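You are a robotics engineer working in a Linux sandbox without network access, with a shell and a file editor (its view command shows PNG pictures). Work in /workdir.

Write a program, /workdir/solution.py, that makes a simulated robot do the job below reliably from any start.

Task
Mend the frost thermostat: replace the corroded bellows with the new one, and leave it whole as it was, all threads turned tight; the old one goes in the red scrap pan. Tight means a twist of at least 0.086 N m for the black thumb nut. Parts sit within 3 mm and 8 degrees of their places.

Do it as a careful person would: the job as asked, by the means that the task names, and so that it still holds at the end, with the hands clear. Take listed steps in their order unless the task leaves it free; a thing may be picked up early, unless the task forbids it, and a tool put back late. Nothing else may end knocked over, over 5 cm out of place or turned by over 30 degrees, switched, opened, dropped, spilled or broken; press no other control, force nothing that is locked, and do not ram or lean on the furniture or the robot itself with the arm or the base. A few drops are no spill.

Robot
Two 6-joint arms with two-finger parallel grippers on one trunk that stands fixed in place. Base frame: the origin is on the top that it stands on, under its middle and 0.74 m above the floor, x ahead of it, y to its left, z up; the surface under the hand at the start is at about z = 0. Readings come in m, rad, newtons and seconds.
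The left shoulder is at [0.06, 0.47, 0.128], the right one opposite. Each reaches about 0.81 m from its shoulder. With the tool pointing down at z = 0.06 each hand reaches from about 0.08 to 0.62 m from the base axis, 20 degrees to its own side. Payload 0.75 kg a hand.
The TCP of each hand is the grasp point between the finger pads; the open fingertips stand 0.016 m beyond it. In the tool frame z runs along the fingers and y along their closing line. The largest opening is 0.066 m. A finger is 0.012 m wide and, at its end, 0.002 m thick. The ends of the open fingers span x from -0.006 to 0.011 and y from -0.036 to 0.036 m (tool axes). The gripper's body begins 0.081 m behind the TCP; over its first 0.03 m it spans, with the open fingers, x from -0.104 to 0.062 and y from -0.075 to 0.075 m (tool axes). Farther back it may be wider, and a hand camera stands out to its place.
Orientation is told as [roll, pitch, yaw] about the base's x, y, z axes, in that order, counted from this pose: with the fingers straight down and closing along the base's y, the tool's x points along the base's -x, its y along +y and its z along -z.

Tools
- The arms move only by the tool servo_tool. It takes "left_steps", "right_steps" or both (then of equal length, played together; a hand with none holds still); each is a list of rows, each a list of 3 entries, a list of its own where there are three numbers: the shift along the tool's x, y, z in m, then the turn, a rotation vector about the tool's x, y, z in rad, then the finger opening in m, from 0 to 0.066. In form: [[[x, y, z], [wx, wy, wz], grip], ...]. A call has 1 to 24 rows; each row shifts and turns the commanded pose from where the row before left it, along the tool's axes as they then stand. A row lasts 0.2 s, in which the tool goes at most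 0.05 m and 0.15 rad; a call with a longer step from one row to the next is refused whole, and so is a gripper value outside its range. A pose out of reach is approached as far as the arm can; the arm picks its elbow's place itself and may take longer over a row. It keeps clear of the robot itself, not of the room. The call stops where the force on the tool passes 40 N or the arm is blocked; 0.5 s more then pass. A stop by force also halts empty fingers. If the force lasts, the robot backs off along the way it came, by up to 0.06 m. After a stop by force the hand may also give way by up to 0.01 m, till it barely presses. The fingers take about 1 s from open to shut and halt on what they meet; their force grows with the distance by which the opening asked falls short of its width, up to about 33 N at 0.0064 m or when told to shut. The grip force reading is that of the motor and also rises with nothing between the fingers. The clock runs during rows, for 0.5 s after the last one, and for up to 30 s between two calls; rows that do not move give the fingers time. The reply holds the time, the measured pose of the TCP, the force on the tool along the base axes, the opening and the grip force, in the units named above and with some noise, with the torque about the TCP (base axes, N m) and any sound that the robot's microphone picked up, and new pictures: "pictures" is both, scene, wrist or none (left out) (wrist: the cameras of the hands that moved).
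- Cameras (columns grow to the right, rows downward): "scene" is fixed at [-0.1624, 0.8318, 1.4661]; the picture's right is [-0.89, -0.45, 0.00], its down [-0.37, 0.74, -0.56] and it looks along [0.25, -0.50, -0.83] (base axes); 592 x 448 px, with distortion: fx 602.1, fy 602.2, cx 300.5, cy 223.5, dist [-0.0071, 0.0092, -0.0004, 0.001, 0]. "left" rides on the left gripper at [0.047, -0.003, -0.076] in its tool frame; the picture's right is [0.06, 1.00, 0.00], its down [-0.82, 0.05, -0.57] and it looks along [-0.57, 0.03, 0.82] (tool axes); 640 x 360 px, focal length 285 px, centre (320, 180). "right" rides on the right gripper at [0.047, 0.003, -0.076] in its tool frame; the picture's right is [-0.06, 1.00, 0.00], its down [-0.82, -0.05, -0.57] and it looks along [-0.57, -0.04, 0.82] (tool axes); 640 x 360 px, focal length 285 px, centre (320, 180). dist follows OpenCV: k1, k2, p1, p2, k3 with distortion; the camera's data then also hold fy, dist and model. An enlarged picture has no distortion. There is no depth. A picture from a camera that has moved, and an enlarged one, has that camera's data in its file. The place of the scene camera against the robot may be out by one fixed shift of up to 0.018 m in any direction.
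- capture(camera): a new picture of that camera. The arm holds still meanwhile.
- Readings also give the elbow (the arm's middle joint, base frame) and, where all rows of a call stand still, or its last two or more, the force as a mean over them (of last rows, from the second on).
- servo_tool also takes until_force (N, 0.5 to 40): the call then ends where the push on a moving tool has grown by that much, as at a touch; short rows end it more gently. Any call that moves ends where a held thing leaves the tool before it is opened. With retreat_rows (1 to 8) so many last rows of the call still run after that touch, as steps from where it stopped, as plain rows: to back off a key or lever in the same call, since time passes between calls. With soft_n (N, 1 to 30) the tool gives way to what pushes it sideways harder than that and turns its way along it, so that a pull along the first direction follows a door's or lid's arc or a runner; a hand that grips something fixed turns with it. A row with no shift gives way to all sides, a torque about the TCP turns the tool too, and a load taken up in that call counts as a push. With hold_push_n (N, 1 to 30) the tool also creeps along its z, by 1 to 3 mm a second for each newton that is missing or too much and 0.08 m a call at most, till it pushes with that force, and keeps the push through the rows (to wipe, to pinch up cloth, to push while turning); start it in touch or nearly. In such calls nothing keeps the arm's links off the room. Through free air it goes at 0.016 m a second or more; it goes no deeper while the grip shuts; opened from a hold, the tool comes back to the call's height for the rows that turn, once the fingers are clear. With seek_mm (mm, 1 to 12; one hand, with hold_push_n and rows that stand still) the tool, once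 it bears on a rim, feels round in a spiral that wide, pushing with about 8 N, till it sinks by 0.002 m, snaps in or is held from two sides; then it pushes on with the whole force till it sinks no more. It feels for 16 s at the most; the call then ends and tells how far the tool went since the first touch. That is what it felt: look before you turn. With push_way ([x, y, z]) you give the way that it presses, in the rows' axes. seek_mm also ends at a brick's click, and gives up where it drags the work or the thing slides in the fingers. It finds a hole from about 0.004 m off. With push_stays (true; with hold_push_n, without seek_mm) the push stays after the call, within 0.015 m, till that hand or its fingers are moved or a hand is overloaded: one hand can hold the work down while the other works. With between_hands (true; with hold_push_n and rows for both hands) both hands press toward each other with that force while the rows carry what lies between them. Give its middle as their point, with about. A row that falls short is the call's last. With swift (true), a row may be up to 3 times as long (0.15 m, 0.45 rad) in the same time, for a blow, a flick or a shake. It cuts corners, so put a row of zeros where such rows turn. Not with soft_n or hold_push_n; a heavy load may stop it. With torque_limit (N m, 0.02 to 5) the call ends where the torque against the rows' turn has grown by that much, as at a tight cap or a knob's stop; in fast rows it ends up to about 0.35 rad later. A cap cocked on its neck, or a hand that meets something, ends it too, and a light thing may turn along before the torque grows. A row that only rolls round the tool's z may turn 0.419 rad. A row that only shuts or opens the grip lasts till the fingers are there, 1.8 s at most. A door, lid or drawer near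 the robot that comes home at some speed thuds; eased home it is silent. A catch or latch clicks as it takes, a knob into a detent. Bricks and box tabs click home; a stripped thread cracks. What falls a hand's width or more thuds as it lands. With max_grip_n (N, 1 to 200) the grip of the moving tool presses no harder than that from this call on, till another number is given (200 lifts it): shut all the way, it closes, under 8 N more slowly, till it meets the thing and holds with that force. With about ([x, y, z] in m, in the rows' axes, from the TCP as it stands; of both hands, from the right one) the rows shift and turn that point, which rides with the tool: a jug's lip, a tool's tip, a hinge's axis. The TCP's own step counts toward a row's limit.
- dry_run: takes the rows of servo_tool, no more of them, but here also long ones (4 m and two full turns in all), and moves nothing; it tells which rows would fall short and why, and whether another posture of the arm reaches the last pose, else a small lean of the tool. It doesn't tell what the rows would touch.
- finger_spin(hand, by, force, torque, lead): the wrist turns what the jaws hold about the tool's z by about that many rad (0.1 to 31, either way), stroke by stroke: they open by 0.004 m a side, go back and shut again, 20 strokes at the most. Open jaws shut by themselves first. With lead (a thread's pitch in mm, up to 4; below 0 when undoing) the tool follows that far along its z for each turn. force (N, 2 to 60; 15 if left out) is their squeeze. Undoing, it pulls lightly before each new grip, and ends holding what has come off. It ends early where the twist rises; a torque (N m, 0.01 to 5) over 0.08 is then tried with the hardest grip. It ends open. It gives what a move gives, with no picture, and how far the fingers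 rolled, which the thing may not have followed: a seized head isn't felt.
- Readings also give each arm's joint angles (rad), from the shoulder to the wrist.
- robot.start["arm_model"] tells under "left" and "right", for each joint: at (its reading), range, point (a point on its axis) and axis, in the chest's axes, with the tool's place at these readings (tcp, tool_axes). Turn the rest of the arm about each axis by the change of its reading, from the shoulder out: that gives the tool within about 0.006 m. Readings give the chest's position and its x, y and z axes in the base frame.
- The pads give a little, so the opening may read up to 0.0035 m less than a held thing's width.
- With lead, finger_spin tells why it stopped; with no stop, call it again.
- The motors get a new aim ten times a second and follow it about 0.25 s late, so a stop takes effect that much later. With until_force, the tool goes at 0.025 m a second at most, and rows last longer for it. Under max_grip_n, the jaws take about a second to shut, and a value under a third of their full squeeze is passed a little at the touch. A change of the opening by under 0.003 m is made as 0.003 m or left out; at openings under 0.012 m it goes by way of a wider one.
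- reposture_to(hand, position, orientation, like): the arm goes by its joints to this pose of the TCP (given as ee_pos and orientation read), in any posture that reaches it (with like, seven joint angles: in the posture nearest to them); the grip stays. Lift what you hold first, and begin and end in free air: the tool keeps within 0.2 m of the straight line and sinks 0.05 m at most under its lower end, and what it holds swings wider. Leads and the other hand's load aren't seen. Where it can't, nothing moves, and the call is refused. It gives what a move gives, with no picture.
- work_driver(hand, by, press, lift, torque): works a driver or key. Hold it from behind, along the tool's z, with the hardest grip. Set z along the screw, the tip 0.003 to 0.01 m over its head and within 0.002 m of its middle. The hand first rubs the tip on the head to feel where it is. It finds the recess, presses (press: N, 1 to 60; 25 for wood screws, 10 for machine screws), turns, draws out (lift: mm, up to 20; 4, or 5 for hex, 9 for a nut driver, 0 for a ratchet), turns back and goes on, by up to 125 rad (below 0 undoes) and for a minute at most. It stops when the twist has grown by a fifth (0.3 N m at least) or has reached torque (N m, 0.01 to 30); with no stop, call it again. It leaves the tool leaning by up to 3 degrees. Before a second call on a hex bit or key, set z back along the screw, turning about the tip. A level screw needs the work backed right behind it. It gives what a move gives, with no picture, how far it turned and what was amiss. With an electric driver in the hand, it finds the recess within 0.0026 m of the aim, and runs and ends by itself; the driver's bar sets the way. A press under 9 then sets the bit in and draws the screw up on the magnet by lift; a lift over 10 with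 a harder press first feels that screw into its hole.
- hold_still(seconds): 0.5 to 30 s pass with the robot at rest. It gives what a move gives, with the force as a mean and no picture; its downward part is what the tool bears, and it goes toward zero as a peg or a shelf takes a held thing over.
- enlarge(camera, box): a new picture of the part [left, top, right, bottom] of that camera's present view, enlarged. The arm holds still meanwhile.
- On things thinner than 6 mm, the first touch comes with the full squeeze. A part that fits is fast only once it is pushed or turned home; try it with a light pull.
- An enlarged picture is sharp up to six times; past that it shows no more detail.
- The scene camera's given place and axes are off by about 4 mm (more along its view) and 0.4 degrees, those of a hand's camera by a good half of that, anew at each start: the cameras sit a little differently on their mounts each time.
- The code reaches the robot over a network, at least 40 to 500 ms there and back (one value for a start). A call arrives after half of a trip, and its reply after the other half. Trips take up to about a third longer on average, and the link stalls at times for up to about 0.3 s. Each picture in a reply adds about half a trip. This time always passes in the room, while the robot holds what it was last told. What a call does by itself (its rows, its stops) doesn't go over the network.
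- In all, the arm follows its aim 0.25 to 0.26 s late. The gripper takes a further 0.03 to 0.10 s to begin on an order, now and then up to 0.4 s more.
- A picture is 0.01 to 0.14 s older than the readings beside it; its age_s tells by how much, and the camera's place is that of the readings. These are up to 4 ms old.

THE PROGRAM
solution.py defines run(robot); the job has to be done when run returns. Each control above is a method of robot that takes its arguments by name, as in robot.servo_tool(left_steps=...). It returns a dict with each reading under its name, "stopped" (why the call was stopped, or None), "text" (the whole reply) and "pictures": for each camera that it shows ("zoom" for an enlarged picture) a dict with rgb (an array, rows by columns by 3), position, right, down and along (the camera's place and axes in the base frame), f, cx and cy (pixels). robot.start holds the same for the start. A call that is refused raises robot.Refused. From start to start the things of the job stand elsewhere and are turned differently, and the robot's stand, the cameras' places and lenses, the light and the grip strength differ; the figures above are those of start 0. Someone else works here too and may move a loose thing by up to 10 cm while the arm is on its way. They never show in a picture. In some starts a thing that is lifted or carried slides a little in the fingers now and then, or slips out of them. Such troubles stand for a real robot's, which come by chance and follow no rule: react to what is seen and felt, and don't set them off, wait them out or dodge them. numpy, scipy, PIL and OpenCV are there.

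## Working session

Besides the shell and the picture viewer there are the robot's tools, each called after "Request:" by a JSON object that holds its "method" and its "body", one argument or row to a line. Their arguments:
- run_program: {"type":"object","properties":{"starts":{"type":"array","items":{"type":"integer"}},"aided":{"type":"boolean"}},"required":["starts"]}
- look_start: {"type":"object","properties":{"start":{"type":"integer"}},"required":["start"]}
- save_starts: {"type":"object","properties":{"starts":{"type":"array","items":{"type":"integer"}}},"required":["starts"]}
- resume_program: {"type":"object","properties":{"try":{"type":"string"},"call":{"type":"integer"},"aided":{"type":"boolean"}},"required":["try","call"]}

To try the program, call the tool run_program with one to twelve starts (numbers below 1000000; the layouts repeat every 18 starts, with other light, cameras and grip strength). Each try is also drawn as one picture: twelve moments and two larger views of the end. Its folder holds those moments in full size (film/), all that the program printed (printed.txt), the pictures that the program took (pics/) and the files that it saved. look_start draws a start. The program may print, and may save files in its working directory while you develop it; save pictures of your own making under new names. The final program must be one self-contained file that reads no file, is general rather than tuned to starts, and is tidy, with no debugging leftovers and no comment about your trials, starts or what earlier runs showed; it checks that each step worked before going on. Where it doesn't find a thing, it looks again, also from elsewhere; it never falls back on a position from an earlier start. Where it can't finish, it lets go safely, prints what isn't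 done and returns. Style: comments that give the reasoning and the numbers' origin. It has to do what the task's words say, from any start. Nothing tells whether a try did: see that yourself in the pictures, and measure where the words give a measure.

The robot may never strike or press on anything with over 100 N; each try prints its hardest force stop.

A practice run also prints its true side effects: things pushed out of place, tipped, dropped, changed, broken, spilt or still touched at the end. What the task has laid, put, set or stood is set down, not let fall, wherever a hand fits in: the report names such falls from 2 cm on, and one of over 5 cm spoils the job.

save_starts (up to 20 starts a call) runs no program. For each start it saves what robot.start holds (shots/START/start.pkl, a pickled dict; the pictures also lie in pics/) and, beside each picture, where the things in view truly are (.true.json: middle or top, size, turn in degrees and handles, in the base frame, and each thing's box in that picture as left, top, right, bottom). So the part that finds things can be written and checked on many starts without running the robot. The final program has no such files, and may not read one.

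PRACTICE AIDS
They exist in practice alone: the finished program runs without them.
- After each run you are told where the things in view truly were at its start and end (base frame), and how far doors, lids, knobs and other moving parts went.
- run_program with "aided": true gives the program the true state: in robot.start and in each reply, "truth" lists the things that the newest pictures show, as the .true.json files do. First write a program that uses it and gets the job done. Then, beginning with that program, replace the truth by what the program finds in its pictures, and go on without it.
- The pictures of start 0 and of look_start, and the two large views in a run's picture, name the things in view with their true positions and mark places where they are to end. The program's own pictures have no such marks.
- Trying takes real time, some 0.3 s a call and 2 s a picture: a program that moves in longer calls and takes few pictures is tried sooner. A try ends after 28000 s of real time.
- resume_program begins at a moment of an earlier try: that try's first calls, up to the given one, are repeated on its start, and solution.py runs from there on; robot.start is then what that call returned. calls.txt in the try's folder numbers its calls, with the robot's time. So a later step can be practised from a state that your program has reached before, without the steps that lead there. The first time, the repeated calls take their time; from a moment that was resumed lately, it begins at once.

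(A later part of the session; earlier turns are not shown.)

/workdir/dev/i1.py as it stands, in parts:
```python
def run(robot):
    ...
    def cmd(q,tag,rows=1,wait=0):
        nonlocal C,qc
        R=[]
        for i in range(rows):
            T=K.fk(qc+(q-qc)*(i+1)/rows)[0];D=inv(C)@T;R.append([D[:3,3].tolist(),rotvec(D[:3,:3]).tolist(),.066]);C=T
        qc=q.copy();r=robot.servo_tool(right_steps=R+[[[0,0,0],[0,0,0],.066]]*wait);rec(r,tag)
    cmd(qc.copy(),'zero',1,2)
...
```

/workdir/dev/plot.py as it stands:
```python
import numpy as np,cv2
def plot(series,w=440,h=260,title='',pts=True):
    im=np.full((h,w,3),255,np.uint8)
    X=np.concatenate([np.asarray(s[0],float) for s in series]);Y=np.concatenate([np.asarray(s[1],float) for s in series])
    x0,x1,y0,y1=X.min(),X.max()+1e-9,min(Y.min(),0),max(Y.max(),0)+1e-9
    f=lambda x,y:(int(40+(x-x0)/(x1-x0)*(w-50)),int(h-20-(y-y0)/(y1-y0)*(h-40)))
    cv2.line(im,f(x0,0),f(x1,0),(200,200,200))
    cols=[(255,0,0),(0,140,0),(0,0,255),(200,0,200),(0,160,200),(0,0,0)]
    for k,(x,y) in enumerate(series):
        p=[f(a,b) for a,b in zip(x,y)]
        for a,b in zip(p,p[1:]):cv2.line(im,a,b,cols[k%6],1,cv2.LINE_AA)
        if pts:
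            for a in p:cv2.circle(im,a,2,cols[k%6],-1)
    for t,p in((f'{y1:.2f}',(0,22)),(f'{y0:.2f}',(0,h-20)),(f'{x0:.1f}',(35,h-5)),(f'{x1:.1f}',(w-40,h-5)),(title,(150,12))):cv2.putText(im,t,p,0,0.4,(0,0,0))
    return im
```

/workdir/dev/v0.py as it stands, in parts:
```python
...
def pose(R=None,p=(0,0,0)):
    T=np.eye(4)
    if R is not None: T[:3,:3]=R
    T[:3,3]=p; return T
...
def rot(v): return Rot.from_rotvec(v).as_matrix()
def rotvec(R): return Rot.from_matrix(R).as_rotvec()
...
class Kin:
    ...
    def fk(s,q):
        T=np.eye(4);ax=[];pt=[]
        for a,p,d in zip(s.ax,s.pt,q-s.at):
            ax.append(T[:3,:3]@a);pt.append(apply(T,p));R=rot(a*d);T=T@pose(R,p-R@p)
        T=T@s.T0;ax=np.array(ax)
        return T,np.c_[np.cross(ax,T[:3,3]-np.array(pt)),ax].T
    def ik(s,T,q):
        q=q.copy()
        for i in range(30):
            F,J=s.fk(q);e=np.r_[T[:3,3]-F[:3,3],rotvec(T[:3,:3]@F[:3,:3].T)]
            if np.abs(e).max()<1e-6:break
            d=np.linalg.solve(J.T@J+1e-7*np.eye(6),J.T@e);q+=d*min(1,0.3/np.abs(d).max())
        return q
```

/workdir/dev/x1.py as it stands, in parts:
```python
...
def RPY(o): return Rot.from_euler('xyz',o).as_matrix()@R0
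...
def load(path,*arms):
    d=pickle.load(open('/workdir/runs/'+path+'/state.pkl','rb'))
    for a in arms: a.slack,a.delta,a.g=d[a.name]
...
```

View /tmp/a.png

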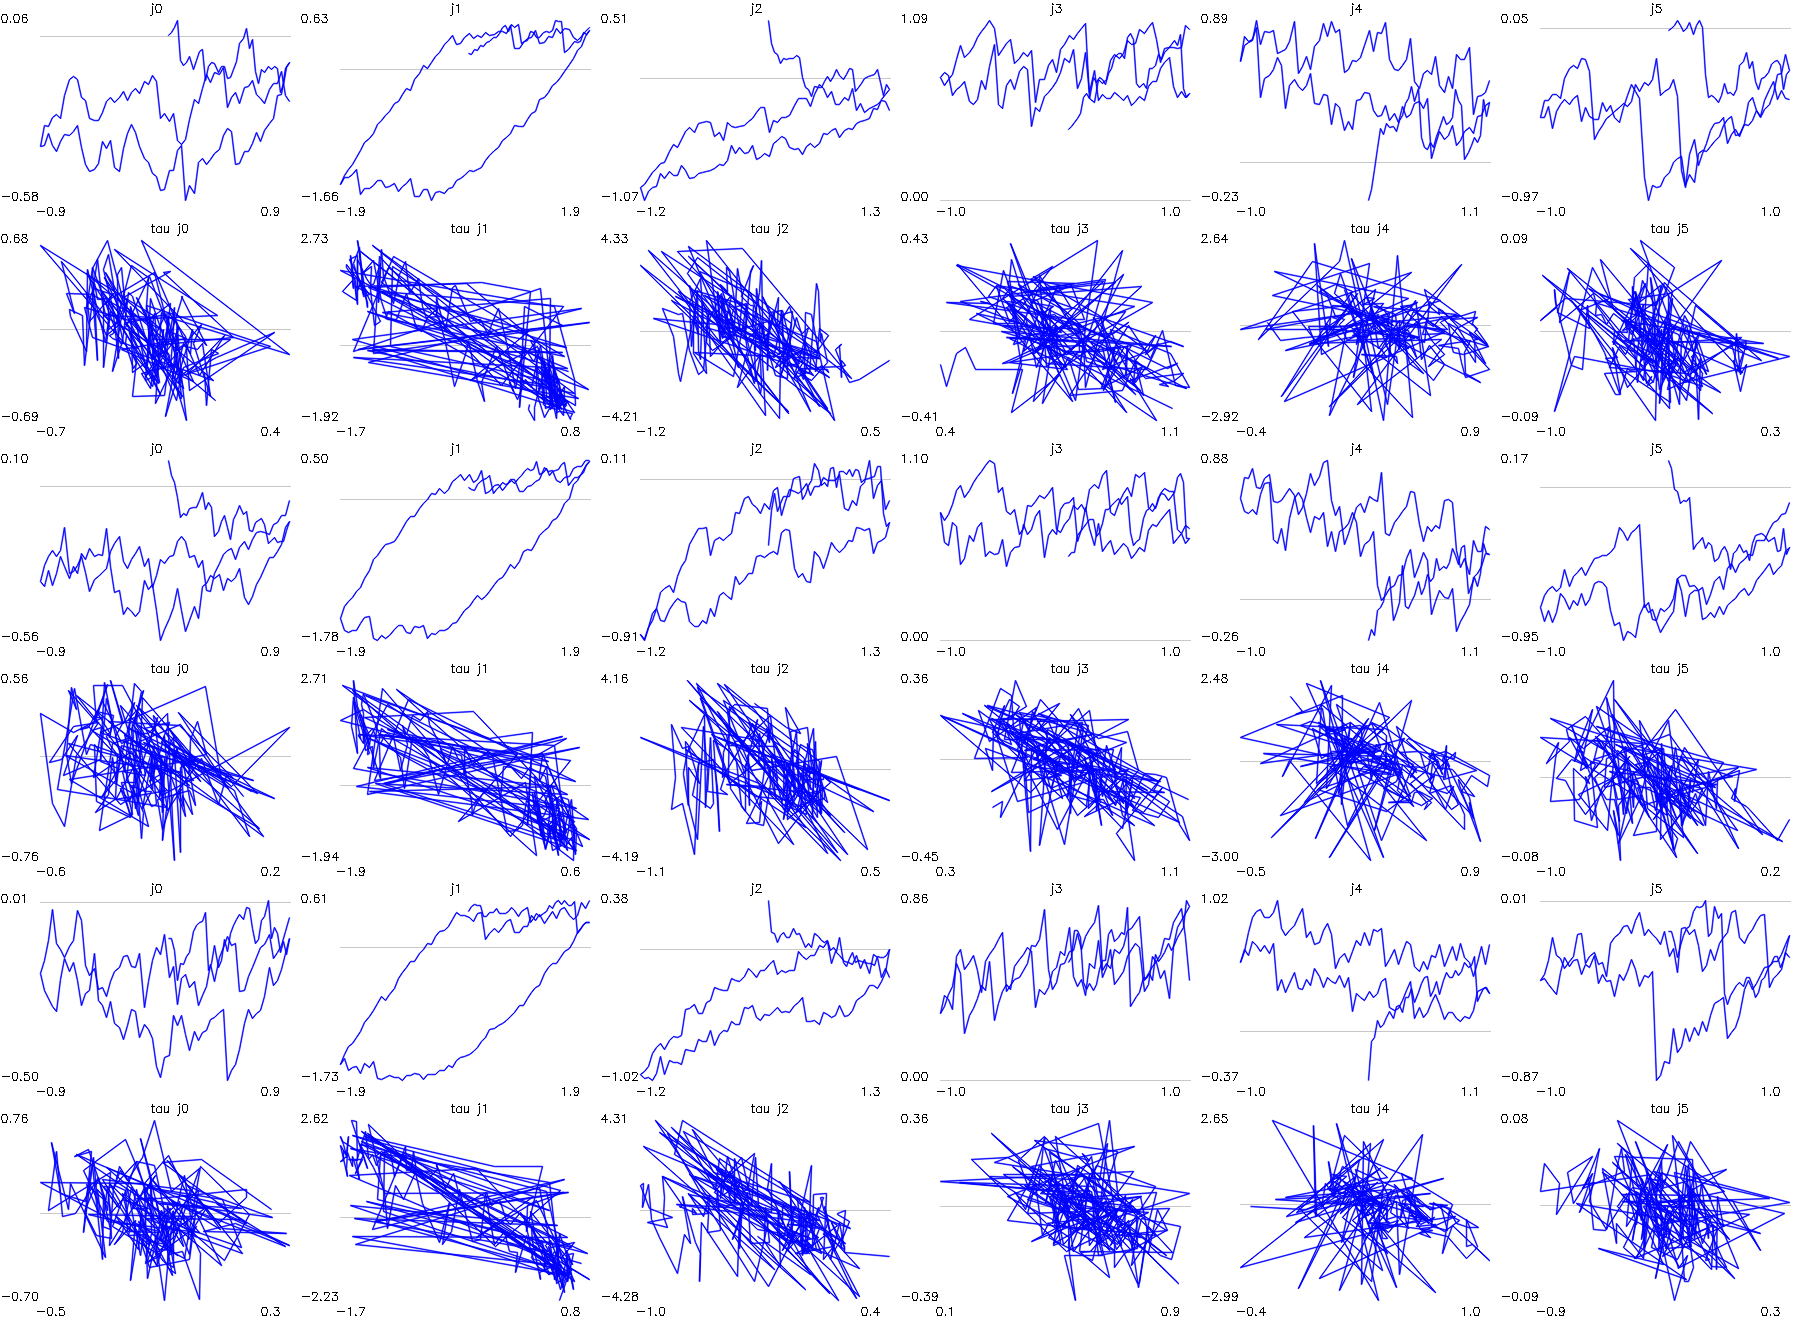

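```bash
cd /workdir; cat > /tmp/an.py <<'EOF'
import sys;sys.path.insert(0,'dev')
exec(open('dev/v0.py').read());exec(open('dev/x1.py').read())
log,m=pickle.load(open(f'runs/016_start13/id.pkl','rb'));K=Kin(m)
for i,l in list(enumerate(log))[:30]+list(enumerate(log))[160:186]:
    T=pose(RPY(l['o']),l['p']);q=K.ik(T,l['q']);J=K.fk(q)[1]
    print(i,l['tag'],l['t'],'e',(T[:3,3]-l['C'][:3,3])*1000,np.degrees(rotvec(T[:3,:3]@l['C'][:3,:3].T)),'q',np.degrees(l['q']-log[3]['qc']),'tau',J.T@np.r_[l['F'],l['M']])
EOF
python3 /tmp/an.py
```

```text
0 start 0.0 e [0. 0. 0.] [0. 0. 0.] q [-40.78 -13.6   -9.71  -0.19  23.89 -12.43] tau [ 0.06 -0.17  0.01  0.07  0.1  -0.01]
1 start 1.6 e [ 0.  -0.1 -0.1] [0. 0. 0.] q [-40.78 -13.6   -9.71  -0.19  23.89 -12.43] tau [ 0.21  0.14 -0.81  0.16 -0.47 -0.01]
2 zero 2.9 e [ 0.  -0.1 -0.1] [-0.  0. -0.] q [-40.78 -13.6   -9.71  -0.19  23.89 -12.43] tau [ 0.12 -0.25 -0.9   0.14 -0.27 -0.03]
3 go 6.0 e [ 2.2 -0.1  3.9] [ 0.1  -0.53  0.06] q [-0.1  -0.2  -0.6  -0.42  0.39 -0.11] tau [-0.15 -1.97 -1.78 -0.06  0.11 -0.  ]
4 ramp 6.9 e [2.01 0.34 3.98] [ 0.17 -0.61  0.06] q [ 0.02 -0.08 -0.49 -0.42  0.39  0.06] tau [-0.33 -1.51 -1.4  -0.15  0.1  -0.03]
5 ramp 7.8 e [ 1.73 -0.31  2.85] [ 0.03 -0.54  0.07] q [ 0.07 -0.08 -0.2  -0.42  0.16  0.06] tau [-0.58 -1.65 -2.3  -0.26 -0.45 -0.  ]
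6 ramp 8.7 e [ 1.94 -0.37  2.83] [ 0.11 -0.62  0.08] q [ 0.07 -0.08 -0.09 -0.42  0.05  0.06] tau [-0.16 -1.92 -2.42 -0.1  -0.38 -0.04]
7 ramp 9.5 e [ 2.36 -0.23  2.7 ] [ 0.18 -0.7   0.09] q [ 0.07 -0.08  0.03 -0.42 -0.01  0.06] tau [-0.19 -1.59 -2.04 -0.07 -0.29 -0.03]
8 ramp 10.4 e [1.67 0.32 2.68] [ 0.26 -0.78  0.21] q [ 0.19 -0.03  0.03 -0.42 -0.01  0.17] tau [-0.29 -1.09 -0.84 -0.18 -0.15 -0.06]
9 ramp 11.3 e [1.89 0.26 2.85] [ 0.21 -0.86  0.22] q [ 0.3  -0.03  0.03 -0.42 -0.01  0.17] tau [-0.41 -1.11 -0.61 -0.18  0.01 -0.03]
10 ramp 12.2 e [2.1  0.31 3.13] [ 0.28 -0.94  0.22] q [ 0.3  -0.03  0.03 -0.42 -0.01  0.17] tau [-0.3  -1.08 -0.66 -0.18  0.09 -0.04]
11 ramp 13.1 e [2.12 0.26 3.3 ] [ 0.3  -0.91  0.23] q [ 0.3  -0.03  0.08 -0.42 -0.01  0.29] tau [-0.69 -1.64 -2.19 -0.38 -0.58 -0.02]
12 ramp 13.9 e [2.23 0.21 3.57] [ 0.28 -1.05  0.24] q [ 0.3  -0.03  0.08 -0.42 -0.01  0.29] tau [-0.38 -1.57 -1.36 -0.21 -0.25 -0.01]
13 ramp 14.8 e [2.35 0.16 3.74] [ 0.3  -1.02  0.25] q [ 0.3  -0.03  0.2  -0.42 -0.01  0.29] tau [-0.11 -1.64 -1.62 -0.07 -0.32 -0.04]
14 ramp 15.7 e [2.67 0.1  4.01] [ 0.37 -1.1   0.26] q [ 0.3  -0.03  0.2  -0.42  0.05  0.29] tau [-0.19 -1.52 -1.67 -0.12 -0.36 -0.01]
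15 ramp 16.6 e [ 2.28 -0.55  3.58] [ 0.31 -1.06  0.21] q [ 0.3   0.09  0.37 -0.42 -0.01  0.29] tau [-0.   -1.8  -1.71  0.03 -0.17 -0.01]
16 ramp 17.6 e [ 1.5  -0.19  3.25] [ 0.33 -1.03  0.04] q [ 0.47  0.09  0.49 -0.42 -0.01  0.69] tau [-0.66 -1.06 -0.49 -0.34  0.17 -0.04]
17 ramp 18.4 e [ 2.02 -0.44  2.72] [ 0.25 -1.06 -0.12] q [ 0.47  0.2   0.49 -0.42  0.05  0.8 ] tau [-0.18 -1.32 -1.54 -0.12 -0.36  0.  ]
18 ramp 19.3 e [ 2.13 -0.59  2.99] [ 0.33 -1.14 -0.11] q [ 0.47  0.2   0.49 -0.42  0.05  0.8 ] tau [-0.52 -1.48 -2.23 -0.27 -0.72 -0.01]
19 ramp 20.2 e [ 2.35 -0.64  3.16] [ 0.24 -1.17 -0.1 ] q [ 0.47  0.2   0.6  -0.42  0.05  0.86] tau [-0.53 -1.55 -2.01 -0.27 -0.5  -0.01]
20 ramp 21.1 e [ 2.37 -0.38  3.33] [ 0.32 -1.25 -0.09] q [ 0.47  0.2   0.6  -0.42 -0.01  0.86] tau [-0.38 -1.54 -1.82 -0.18 -0.38 -0.  ]
21 ramp 21.9 e [ 1.99 -1.23  1.79] [-0.13 -0.96 -0.08] q [ 0.47  0.49  0.6  -0.42  0.39  0.86] tau [ 0.02 -0.42  0.91 -0.07  0.58 -0.06]
22 ramp 22.8 e [ 1.91 -1.18  2.16] [-0.11 -0.94 -0.01] q [ 0.59  0.61  0.6  -0.42  0.45  0.86] tau [-0.16 -0.45  0.78 -0.18  0.63 -0.03]
23 ramp 23.7 e [ 2.12 -1.12  2.52] [-0.13 -1.07  0.  ] q [ 0.59  0.61  0.6  -0.42  0.45  0.86] tau [ 0.09 -1.31 -1.21 -0.09 -0.01 -0.05]
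24 ramp 24.6 e [ 2.14 -1.26  2.99] [-0.06 -1.14  0.01] q [ 0.59  0.61  0.71 -0.42  0.45  0.86] tau [-0.   -1.5  -1.08 -0.06  0.17 -0.02]
25 ramp 25.5 e [ 2.26 -1.21  3.15] [-0.04 -1.12 -0.04] q [ 0.59  0.61  0.71 -0.42  0.39  0.86] tau [-0.17 -1.26 -0.88 -0.18  0.25 -0.07]
26 ramp 26.4 e [ 1.98 -0.35  3.01] [ 0.16 -0.94 -0.09] q [ 0.59  0.61  0.71 -0.14  0.39  0.86] tau [-0.12 -0.98 -0.18 -0.15  0.36 -0.01]
27 ramp 27.2 e [ 2.2  -0.59  2.78] [ 0.18 -0.91 -0.03] q [ 0.59  0.78  0.71 -0.14  0.39  0.86] tau [-0.16 -1.17  0.14 -0.09  0.46 -0.02]
28 ramp 28.1 e [ 2.42 -0.63  3.04] [ 0.26 -0.99 -0.02] q [ 0.59  0.78  0.71 -0.14  0.45  0.86] tau [-0.11 -1.88 -1.9  -0.05 -0.27 -0.01]
29 ramp 29.0 e [ 2.54 -0.67  3.3 ] [ 0.28 -0.96 -0.01] q [ 0.7   0.78  0.77 -0.14  0.45  0.86] tau [-0.51 -1.41 -1.63 -0.33 -0.36 -0.04]
160 ramp 144.9 e [ 1.86 -0.94  1.18] [-0.03 -1.07 -0.01] q [ 0.99  1.41  1.29 -0.02  0.57  1.2 ] tau [-0.09 -1.06 -0.09 -0.16  0.35 -0.04]
161 ramp 145.8 e [ 2.19 -0.95  1.68] [ 0.04 -1.12  0.  ] q [ 0.99  1.41  1.29 -0.02  0.57  1.2 ] tau [-0.29 -1.17 -0.98 -0.23  0.04  0.01]
162 ramp 146.7 e [ 2.12 -0.86  2.09] [ 0.05 -1.27  0.08] q [ 1.1   1.41  1.4  -0.02  0.57  1.2 ] tau [-0.03 -1.62 -2.24 -0.15 -0.5  -0.04]
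163 ramp 147.6 e [ 1.85 -0.87  1.99] [ 0.09 -1.27  0.09] q [ 1.22  1.41  1.52 -0.02  0.57  1.26] tau [-0.09 -1.42 -2.11 -0.17 -0.41 -0.09]
164 creep 150.3 e [ 1.05 -1.27  1.09] [-0.06 -1.22  0.21] q [ 1.22  1.41  1.57 -0.02  0.57  1.26] tau [-0.31 -0.98 -1.4  -0.25 -0.19 -0.05]
165 creep 152.9 e [ 1.05 -1.37  0.49] [-0.06 -1.1   0.27] q [ 1.22  1.41  1.69 -0.02  0.57  1.26] tau [-0.44 -0.97 -1.04 -0.31 -0.01 -0.05]
166 creep 155.6 e [ 0.85 -1.47 -0.01] [-0.12 -0.99  0.27] q [ 1.28  1.52  1.8  -0.02  0.45  1.38] tau [ 0.04 -0.52 -0.53 -0.04  0.08 -0.02]
167 creep 158.3 e [ 0.55 -1.37 -0.31] [-0.22 -1.05  0.27] q [ 1.28  1.52  1.8  -0.02  0.45  1.38] tau [-0.15 -0.39 -0.44 -0.14  0.04 -0.04]
168 rand 159.2 e [-3.01 -2.03  0.44] [-0.52 -0.19 -0.29] q [ 0.59  1.52  1.8  -1.23 -0.64  0.06] tau [0.21 0.23 2.08 0.2  1.58 0.  ]
169 wait 160.4 e [-2.51 -1.93  0.54] [-0.46 -0.29 -0.29] q [ 0.59  1.52  1.8  -1.23 -0.75  0.06] tau [ 0.39 -0.21  1.82  0.31  1.66  0.03]
170 rand 161.7 e [ 0.65 -2.8  -7.46] [-1.13 -0.36 -0.36] q [ 1.1   1.52 -0.32 -0.42  0.57  0.  ] tau [-0.29  2.04  3.52 -0.23  1.07  0.01]
171 wait 163.0 e [ 0.25 -2.4  -6.96] [-1.06 -0.25 -0.25] q [ 1.22  1.52 -0.37 -0.42  0.68  0.  ] tau [-0.5   1.61  2.86 -0.33  0.84 -0.03]
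172 rand 165.3 e [ -1.78  -0.9  -13.67] [-2.22  0.77 -0.  ] q [ 0.19 -0.2  -0.49 -1.4  -0.52 -0.63] tau [-0.1   1.42 -0.49 -0.02 -0.8  -0.02]
173 wait 166.6 e [ -1.28  -0.8  -13.27] [-2.09  0.65 -0.12] q [ 0.19 -0.31 -0.49 -1.4  -0.64 -0.63] tau [ 0.29  1.52 -0.02  0.18 -0.57 -0.03]
174 rand 167.4 e [ 3.51 -0.74  4.33] [ 0.64 -1.5  -0.05] q [ 0.82  0.72 -0.37 -0.02  0.05  0.8 ] tau [-0.89 -1.9  -1.85 -0.52 -0.54 -0.02]
175 wait 168.7 e [ 2.61 -0.74  3.33] [ 0.43 -1.35 -0.05] q [ 0.87  0.78 -0.32 -0.02  0.05  0.86] tau [-0.51 -1.36 -1.28 -0.38 -0.42 -0.07]
176 rand 170.0 e [  0.06   0.81 -10.58] [-1.57  0.23  0.2 ] q [ 0.02 -0.2   1.    0.09 -0.81  0.97] tau [-0.05 -0.04 -3.9   0.01 -2.42  0.03]
177 wait 171.3 e [ -0.04   0.51 -10.58] [-1.57  0.23  0.2 ] q [ 0.02 -0.31  1.12  0.09 -0.81  0.97] tau [ 0.44 -0.43 -4.16  0.27 -2.43  0.  ]
178 rand 173.6 e [-0.69 -3.38 -1.28] [-0.14 -0.75 -0.12] q [ 0.02  1.18  0.03 -1.11  0.39  0.69] tau [-0.21  0.76  3.84 -0.03  1.97 -0.  ]
179 wait 174.8 e [-0.69 -3.28 -1.08] [-0.14 -0.75 -0.12] q [ 0.02  1.18 -0.09 -1.11  0.45  0.69] tau [-0.41  0.96  3.84 -0.16  1.89 -0.03]
180 rand 175.7 e [  2.48   1.21 -10.36] [-1.64  0.1  -0.64] q [ 1.1   0.38  0.2  -1.34  0.39  0.69] tau [-0.64 -0.58 -4.49 -0.3  -2.78  0.03]
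181 wait 177.0 e [ 2.08  0.51 -9.86] [-1.61  0.05 -0.58] q [ 1.1   0.2   0.37 -1.4   0.39  0.57] tau [-0.16  0.16 -3.67 -0.01 -2.51  0.05]
182 rand 178.3 e [1.6  0.38 4.  ] [ 0.44 -1.28  0.23] q [ 0.59  1.41  0.77 -1.23  0.45  1.49] tau [ 0.45 -1.9  -1.93  0.13 -0.29 -0.05]
183 wait 179.6 e [1.4  0.08 3.3 ] [ 0.29 -1.23  0.12] q [ 0.59  1.52  1.   -1.23  0.45  1.49] tau [ 0.05 -1.46 -1.78 -0.01 -0.41 -0.03]
184 rand 181.9 e [ -2.02  -2.28 -15.05] [-2.28  0.52  0.09] q [ 0.02 -0.37 -0.32  0.26 -0.92 -0.34] tau [0.19 1.93 1.09 0.08 0.04 0.01]
185 wait 183.1 e [ -1.62  -2.18 -14.15] [-2.12  0.35  0.03] q [ 0.02 -0.48 -0.37  0.26 -1.04 -0.34] tau [ 0.17  2.01  0.62  0.04 -0.36 -0.01]
```

```bash
cd /workdir; cat > /tmp/an.py <<'EOF'
import sys;sys.path.insert(0,'dev')
exec(open('dev/v0.py').read());exec(open('dev/x1.py').read())
from plot import plot
rows=[]
for st in (13,31):
    log,m=pickle.load(open(f'runs/016_start{st}/id.pkl','rb'));K=Kin(m);print(log[0]['p'],log[0]['o'])
    Q=np.array([l['q'] for l in log[3:]])
    for j in range(6):
        v=np.round(Q[:,j]*1000).astype(int);print(j,''.join(str(min(9,c)) for c in np.bincount(v-v.min())))
    QP=np.array([K.ik(pose(RPY(l['o']),l['p']),l['q']) for l in log[3:]])
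    QC=np.array([l['qc'] for l in log[3:]])
    print(np.degrees((QP-Q).std(0))*10)
    k=slice(0,161)
    rows.append(np.hstack([plot([(np.degrees(QC[k,j]-QC[0,j]),np.degrees(Q[k,j]-QC[0,j])),(np.degrees(QC[k,j]-QC[0,j]),np.degrees(QP[k,j]-QC[0,j]))],w=500,h=330,title=f'j{j}',pts=False) for j in range(3)]))
    rows.append(np.hstack([plot([(np.degrees(QC[k,j]-QC[0,j]),np.degrees(Q[k,j]-QC[0,j])),(np.degrees(QC[k,j]-QC[0,j]),np.degrees(QP[k,j]-QC[0,j]))],w=500,h=330,title=f'j{j}',pts=False) for j in range(3,6)]))
cv2.imwrite('/tmp/a.png',np.vstack(rows))
EOF
python3 /tmp/an.py
```

```text
[0.3581, -0.3858, 0.294] [-0.005, 0.009, 0.003]
0 4206090950808099090909909080990909062
1 3109080990809907080140709069090908709090990101
2 1101090990909098090990909097080909809090340104
3 19090909909090090706044090707909092090901
4 10804003090590902099090804903040990909099090906602
5 7050909904070890509064060609909090990402
[0.4  0.43 0.57 0.47 0.54 0.59]
[0.3578, -0.4301, 0.2393] [-0.004, 0.005, 0.002]
0 20909049090909809090990909099090907101
1 908099090990800099090804909090490909099060702
2 105059090909908090630909909090990809099090905
3 39050907909060990009049090709909093090905
4 1030460106069040809909070550904036090809909090990101
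5 1024090408909090980608018090909909090990904
[0.42 0.49 0.55 0.49 0.62 0.59]
```

View /tmp/a.png

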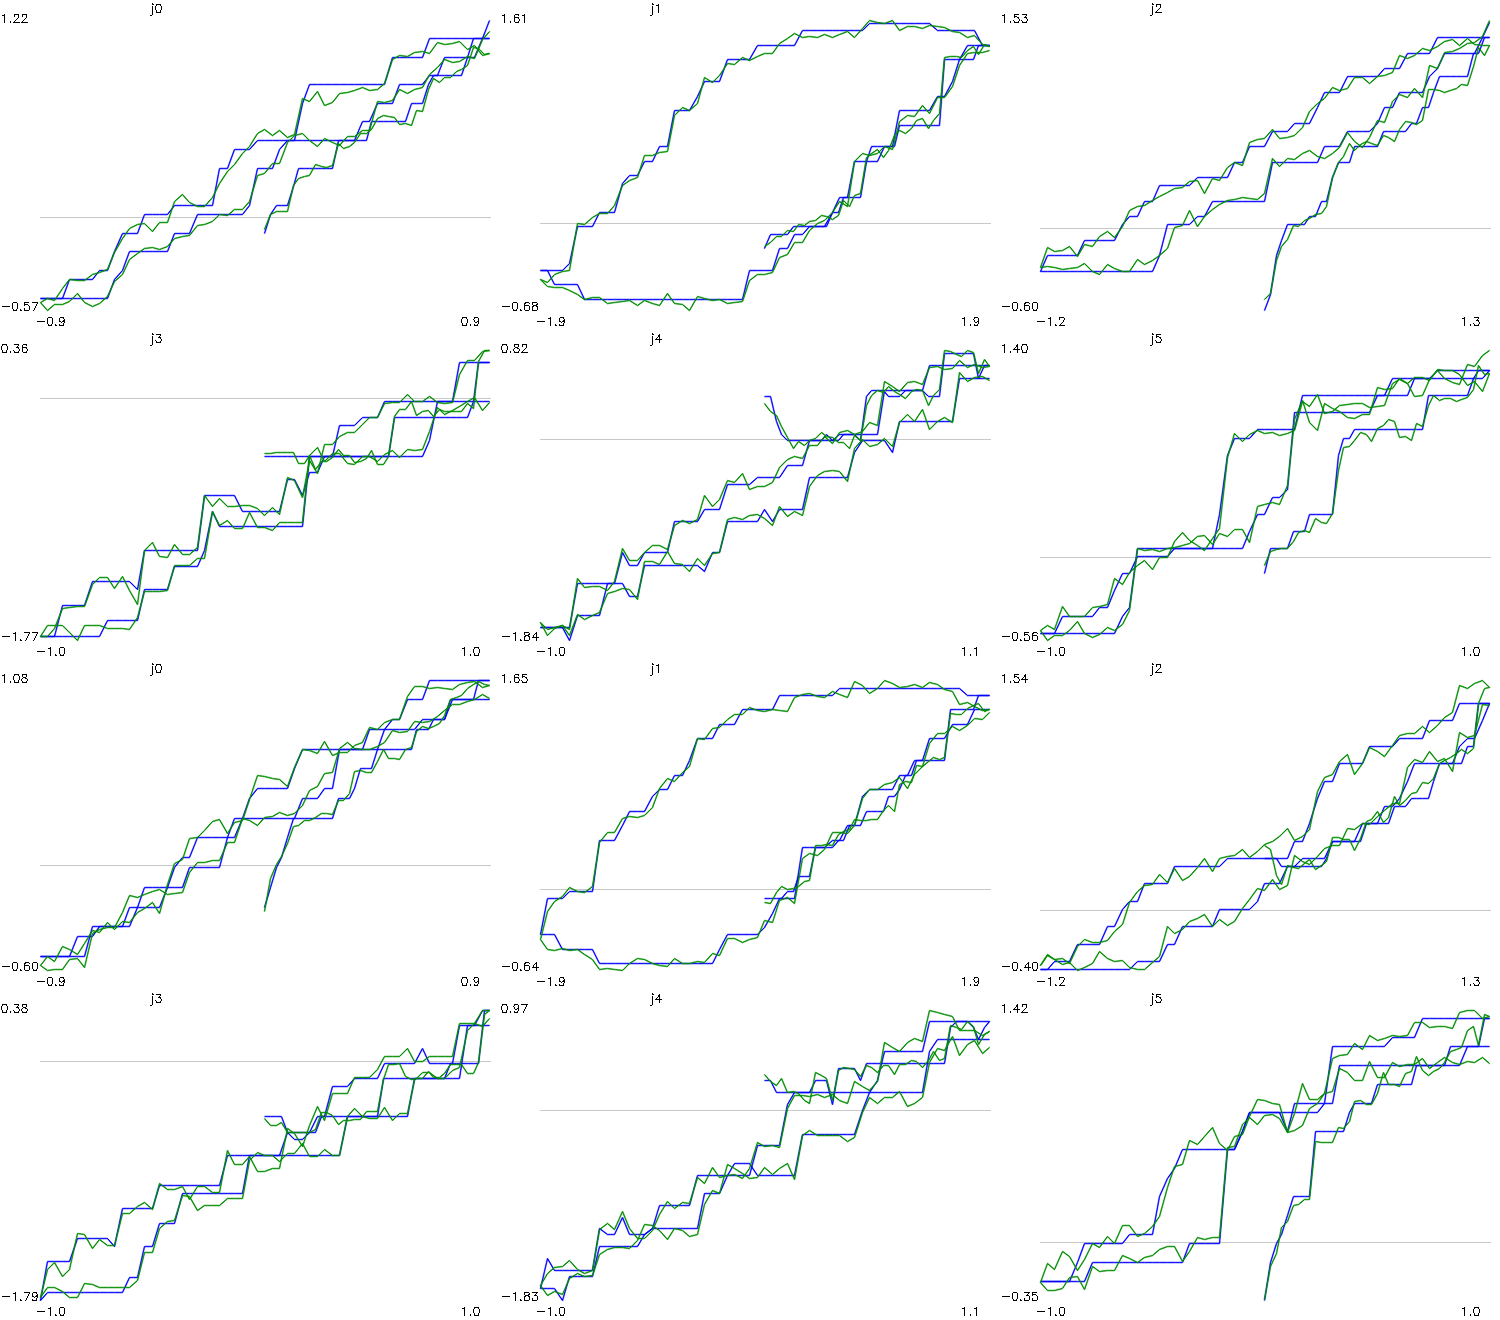

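```bash
cd /workdir
python3 - <<'EOF'
s=open('dev/i1.py').read()
s=s.replace("        qc=q.copy();r=robot","        R+=[[[0,0,0],[0,0,.04],.066],[[0,0,0],[0,0,-.04],.066]]\n        qc=q.copy();r=robot")
open('dev/i2.py','w').write(s)
EOF
cat dev/v0.py dev/x1.py dev/i2.py > solution.py
```

```text
(no output)
```

Request:
{"method": "run_program", "body": {
  "starts": [13,31],
  "aided": true
}}

```text
start 13: the program ran to its end; ended at 439 s after 287 calls; force stops 0; side effects: none; picture: runs/017_start13/film.png
truly, at the start (base frame, m): thermostat wall plate middle [0.26, -0.099, 0.025], turned -76.0 degrees; new bellows middle [0.159, 0.18, 0.015], turned -76.0 degrees; vented cover middle [0.26, -0.099, 0.034], turned -76.0 degrees; temperature knob middle [0.262, -0.107, 0.067], turned -76.0 degrees; red scrap pan top [0.24, -0.32, 0.004], turned -90.0 degrees; scrap pan middle [0.24, -0.32, 0.015], turned -90.0 degrees; leaflet middle [0.477, -0.041, 0.133], turned -85.0 degrees
truly, at the end (base frame, m): thermostat wall plate middle [0.26, -0.099, 0.025], turned -76.0 degrees; new bellows middle [0.159, 0.18, 0.015], turned -76.0 degrees; vented cover middle [0.26, -0.099, 0.034], turned -76.0 degrees; temperature knob middle [0.262, -0.107, 0.067], turned -76.0 degrees; red scrap pan top [0.24, -0.32, 0.004], turned -90.0 degrees; scrap pan middle [0.24, -0.32, 0.015], turned -90.0 degrees; leaflet middle [0.477, -0.041, 0.133], turned -85.0 degrees; spares tray middle [0.159, 0.18, 0.012], turned -76.0 degrees

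start 31: the program ran to its end; ended at 460 s after 287 calls; force stops 0; side effects: none; picture: runs/017_start31/film.png
truly, at the start (base frame, m): thermostat wall plate middle [0.26, -0.099, 0.025], turned -76.0 degrees; new bellows middle [0.159, 0.18, 0.015], turned -76.0 degrees; vented cover middle [0.26, -0.099, 0.034], turned -76.0 degrees; temperature knob middle [0.262, -0.107, 0.067], turned -76.0 degrees; red scrap pan top [0.24, -0.32, 0.004], turned -90.0 degrees; leaflet middle [0.477, -0.041, 0.133], turned -85.0 degrees; scrap pan middle [0.24, -0.32, 0.015], turned -90.0 degrees; spares tray middle [0.159, 0.18, 0.012], turned -76.0 degrees
truly, at the end (base frame, m): thermostat wall plate middle [0.26, -0.099, 0.025], turned -76.0 degrees; new bellows middle [0.159, 0.18, 0.015], turned -76.0 degrees; vented cover middle [0.26, -0.099, 0.034], turned -76.0 degrees; temperature knob middle [0.262, -0.107, 0.067], turned -76.0 degrees; red scrap pan top [0.24, -0.32, 0.004], turned -90.0 degrees; leaflet middle [0.477, -0.041, 0.133], turned -85.0 degrees; scrap pan middle [0.24, -0.32, 0.015], turned -90.0 degrees; spares tray middle [0.159, 0.18, 0.012], turned -76.0 degrees
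```

```bash
cd /workdir; sed -i 's/016_start/017_start/' /tmp/an.py; python3 /tmp/an.py >/dev/null
```

```text
(no output)
```

View /tmp/a.png

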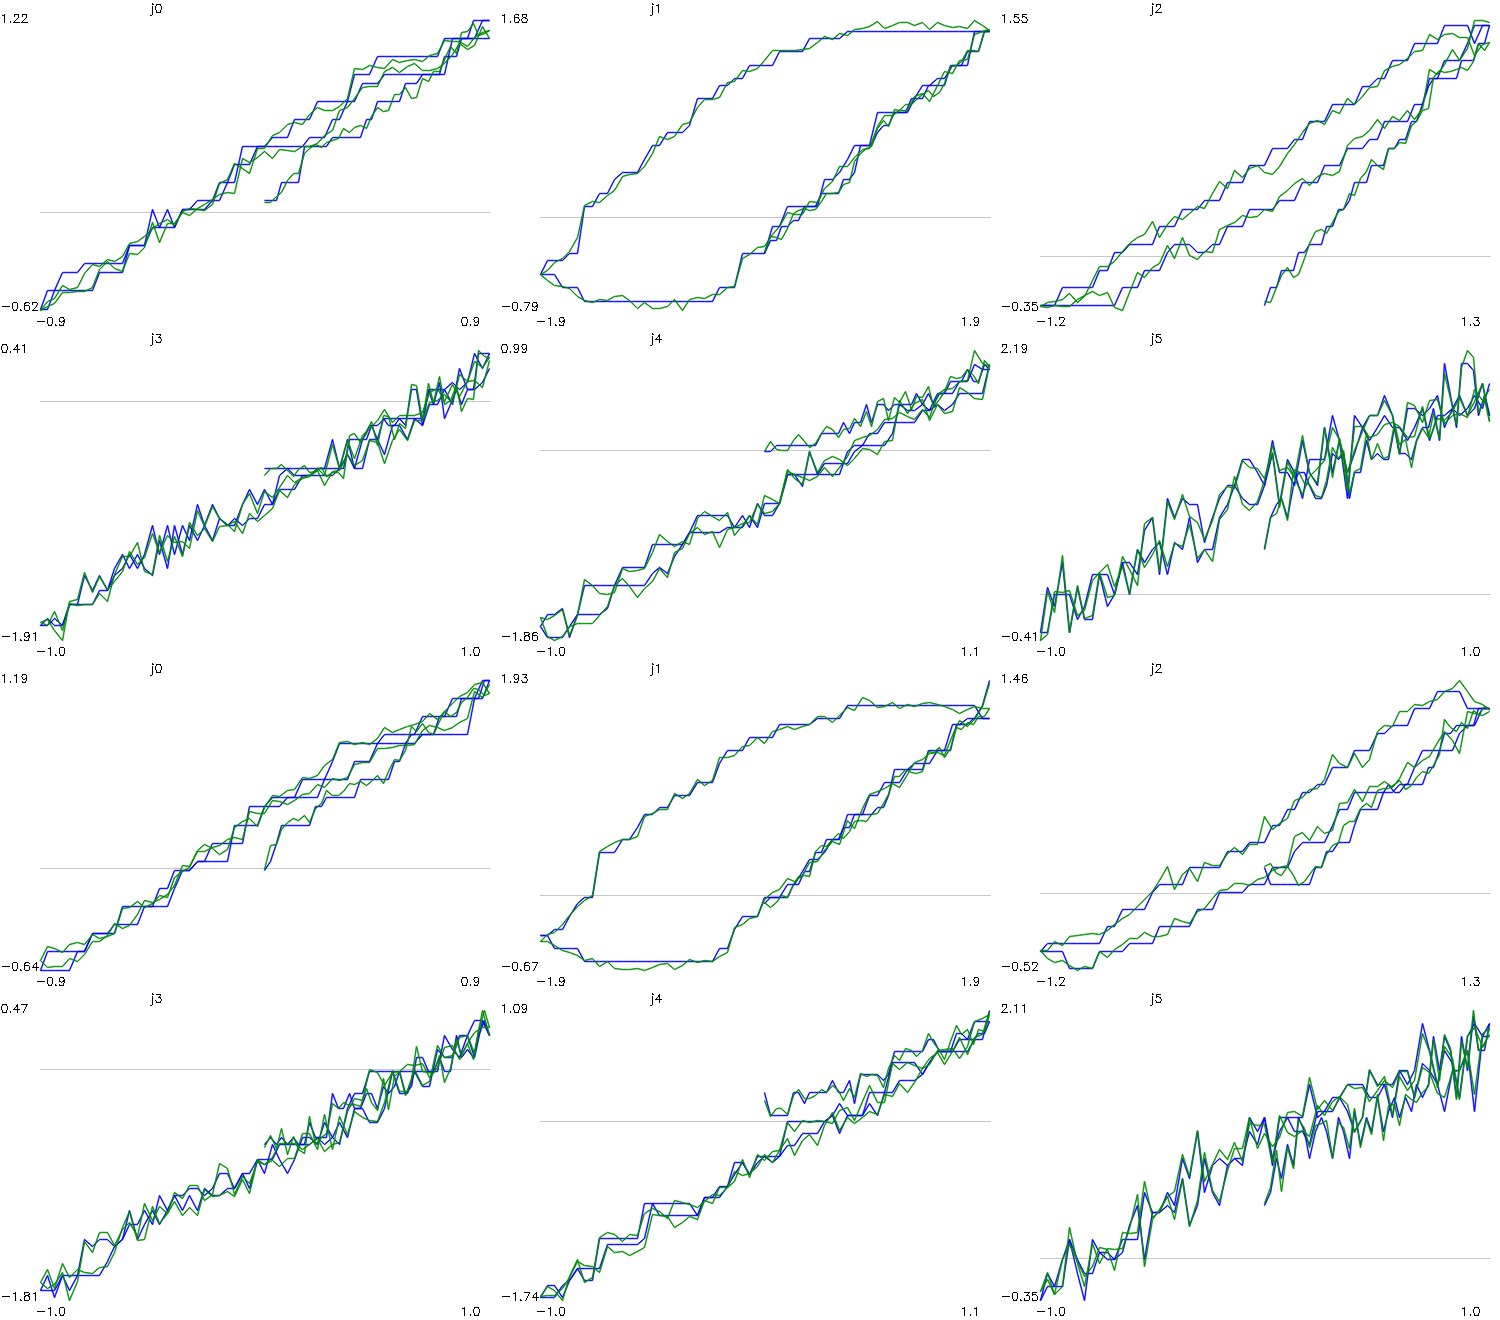

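```bash
cd /workdir; cat > /tmp/an2.py <<'EOF'
import sys;sys.path.insert(0,'dev')
exec(open('dev/v0.py').read());exec(open('dev/x1.py').read())
from scipy.optimize import least_squares
from plot import plot
np.set_printoptions(precision=3)
rows=[]
for run,st in (('016',13),('016',31),('016',49),('017',13),('017',31)):
    log,m=pickle.load(open(f'runs/{run}_start{st}/id.pkl','rb'));K=Kin(m);log=log[3:]
    Q=np.degrees([K.ik(pose(RPY(l['o']),l['p']),l['q']) for l in log]);Q=(Q+np.degrees([l['q'] for l in log]))/2
    QC=np.degrees([l['qc'] for l in log]);t=np.array([l['t'] for l in log]);tag=np.array([l['tag'] for l in log])
    dt=np.diff(t);idle=np.min(dt)-(.7 if run=='016' else 1.1);res=[];ims=[]
    for j in range(6):
        def sim(p):
            b,B,T,tau=p;q=Q[:-1,j].copy();a0=QC[:-1,j]-b;a1=QC[1:,j]-b;dur=np.maximum(dt-idle-(.5 if run=='016' else .9),.2)
            for k in range(100):
                h=dt/100;tt=(k+.5)*h;a=a0+(a1-a0)*np.clip((tt-idle-.15)/dur,0,1);x=a-q;xc=np.clip(x,-B,B)
                q=q+xc*(1-np.exp(-h/T))+(x-xc)*(1-np.exp(-h/tau))
            return q-Q[1:,j]
        o=least_squares(sim,[np.mean(QC[:,j]-Q[:,j]),[.12,1.1,.45,.2,.25,.2][j],8,.1],bounds=([-3,0,.3,.01],[3,3,300,2]),loss='soft_l1',f_scale=.1)
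        e=sim(o.x);print(run,st,j,o.x,'rms',[round(np.std(e[tag[1:]==k]),3) for k in ('ramp','rand','wait')])
        k=tag[1:]=='rand';ims.append(plot([((QC[1:,j]-Q[:-1,j]-o.x[0])[k][np.argsort((QC[1:,j]-Q[:-1,j])[k])],(QC[1:,j]-Q[1:,j]-o.x[0])[k][np.argsort((QC[1:,j]-Q[:-1,j])[k])])],w=300,h=220,title=f'j{j}'))
    rows.append(np.hstack(ims))
cv2.imwrite('/tmp/a.png',np.vstack(rows[:4]))
EOF
python3 /tmp/an2.py
```

```text
016 13 0 [-0.192  0.254 13.051  0.01 ] rms [np.float64(0.046), np.float64(0.138), np.float64(0.076)]
016 13 1 [-0.435  1.067 27.862  0.141] rms [np.float64(0.065), np.float64(0.096), np.float64(0.071)]
016 13 2 [-0.472  0.606  8.589  0.02 ] rms [np.float64(0.06), np.float64(0.142), np.float64(0.06)]
016 13 3 [ 0.78   0.179 47.292  0.083] rms [np.float64(0.084), np.float64(0.124), np.float64(0.064)]
016 13 4 [ 0.272  0.431 20.025  0.011] rms [np.float64(0.103), np.float64(0.218), np.float64(0.074)]
016 13 5 [-0.379  0.379 11.868  0.011] rms [np.float64(0.079), np.float64(0.208), np.float64(0.085)]
016 31 0 [-0.153  0.248 17.595  0.01 ] rms [np.float64(0.047), np.float64(0.133), np.float64(0.063)]
016 31 1 [-0.605  1.088 30.904  0.099] rms [np.float64(0.061), np.float64(0.123), np.float64(0.08)]
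016 31 2 [-0.278  0.564  8.566  0.062] rms [np.float64(0.052), np.float64(0.145), np.float64(0.077)]
016 31 3 [  0.74    0.173 300.      0.069] rms [np.float64(0.08), np.float64(0.126), np.float64(0.079)]
016 31 4 [ 0.144  0.459 18.028  0.01 ] rms [np.float64(0.11), np.float64(0.213), np.float64(0.073)]
016 31 5 [-0.424  0.319 18.286  0.01 ] rms [np.float64(0.079), np.float64(0.193), np.float64(0.073)]
016 49 0 [-0.095  0.255  9.891  0.01 ] rms [np.float64(0.049), np.float64(0.125), np.float64(0.061)]
016 49 1 [-0.5    1.123 26.373  0.01 ] rms [np.float64(0.071), np.float64(0.102), np.float64(0.064)]
016 49 2 [-0.408  0.54   7.969  0.012] rms [np.float64(0.05), np.float64(0.117), np.float64(0.059)]
016 49 3 [ 0.538  0.174 18.884  0.156] rms [np.float64(0.088), np.float64(0.128), np.float64(0.083)]
016 49 4 [ 0.319  0.427 12.043  0.01 ] rms [np.float64(0.095), np.float64(0.218), np.float64(0.085)]
016 49 5 [-0.251  0.321  8.336  0.01 ] rms [np.float64(0.079), np.float64(0.191), np.float64(0.079)]
017 13 0 [-0.209  0.2    6.752  0.01 ] rms [np.float64(0.049), np.float64(0.106), np.float64(0.067)]
017 13 1 [-0.486  0.995 30.291  0.01 ] rms [np.float64(0.054), np.float64(0.106), np.float64(0.049)]
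017 13 2 [-0.432  0.533  9.268  0.01 ] rms [np.float64(0.061), np.float64(0.126), np.float64(0.056)]
017 13 3 [  0.768   0.034 157.676   0.233] rms [np.float64(0.095), np.float64(0.097), np.float64(0.081)]
017 13 4 [ 0.311  0.284 11.222  0.01 ] rms [np.float64(0.122), np.float64(0.18), np.float64(0.112)]
017 13 5 [-0.792  0.051 28.538  0.202] rms [np.float64(0.192), np.float64(0.186), np.float64(0.128)]
017 31 0 [-0.162  0.183 17.361  0.01 ] rms [np.float64(0.048), np.float64(0.126), np.float64(0.064)]
017 31 1 [-0.624  0.978 32.164  0.01 ] rms [np.float64(0.06), np.float64(0.087), np.float64(0.041)]
017 31 2 [-0.307  0.476 10.25   0.01 ] rms [np.float64(0.048), np.float64(0.108), np.float64(0.065)]
017 31 3 [ 0.701  0.037 17.105  0.109] rms [np.float64(0.093), np.float64(0.086), np.float64(0.083)]
017 31 4 [ 0.185  0.292 54.306  0.01 ] rms [np.float64(0.115), np.float64(0.201), np.float64(0.075)]
017 31 5 [-0.819  0.063 29.15   0.196] rms [np.float64(0.184), np.float64(0.179), np.float64(0.199)]
```

View /tmp/a.png

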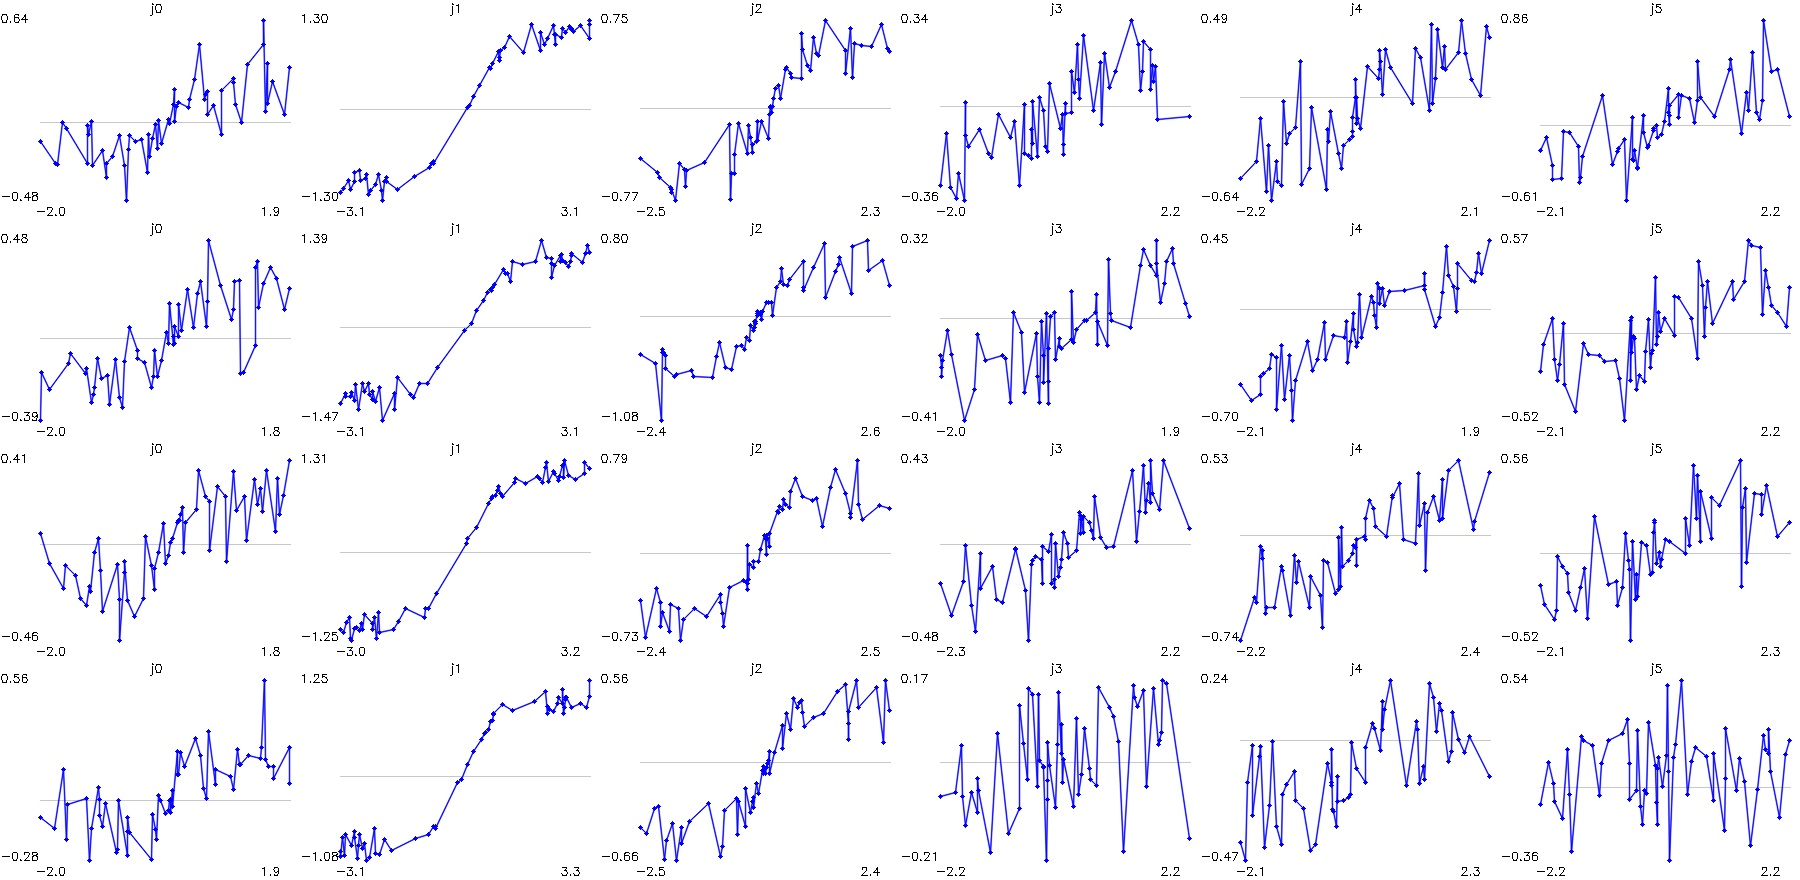

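```bash
cd /workdir; cat > /tmp/an3.py <<'EOF'
import sys;sys.path.insert(0,'dev')
exec(open('dev/v0.py').read());exec(open('dev/x1.py').read())
from plot import plot
rows=[]
for run,st in (('016',13),('016',31),('017',13),('017',31)):
    log,m=pickle.load(open(f'runs/{run}_start{st}/id.pkl','rb'));K=Kin(m);log=log[3:]
    P=np.array([l['p'] for l in log])*1000;C=np.array([l['C'][:3,3] for l in log])*1000;tag=np.array([l['tag'] for l in log])
    a=np.arctan2(-.15+.47,.27-.06);R=rot([0,0,-a]);P=P@R.T;C=C@R.T
    k=np.arange(161);P-=C[0];C-=C[0]
    rows.append(np.hstack([plot([(k,P[k,j]),(k,C[k,j])],w=600,h=300,title='radial tang z'.split()[j],pts=False) for j in range(3)]))
cv2.imwrite('/tmp/a.png',np.vstack(rows))
EOF
python3 /tmp/an3.py
```

```text
(no output)
```

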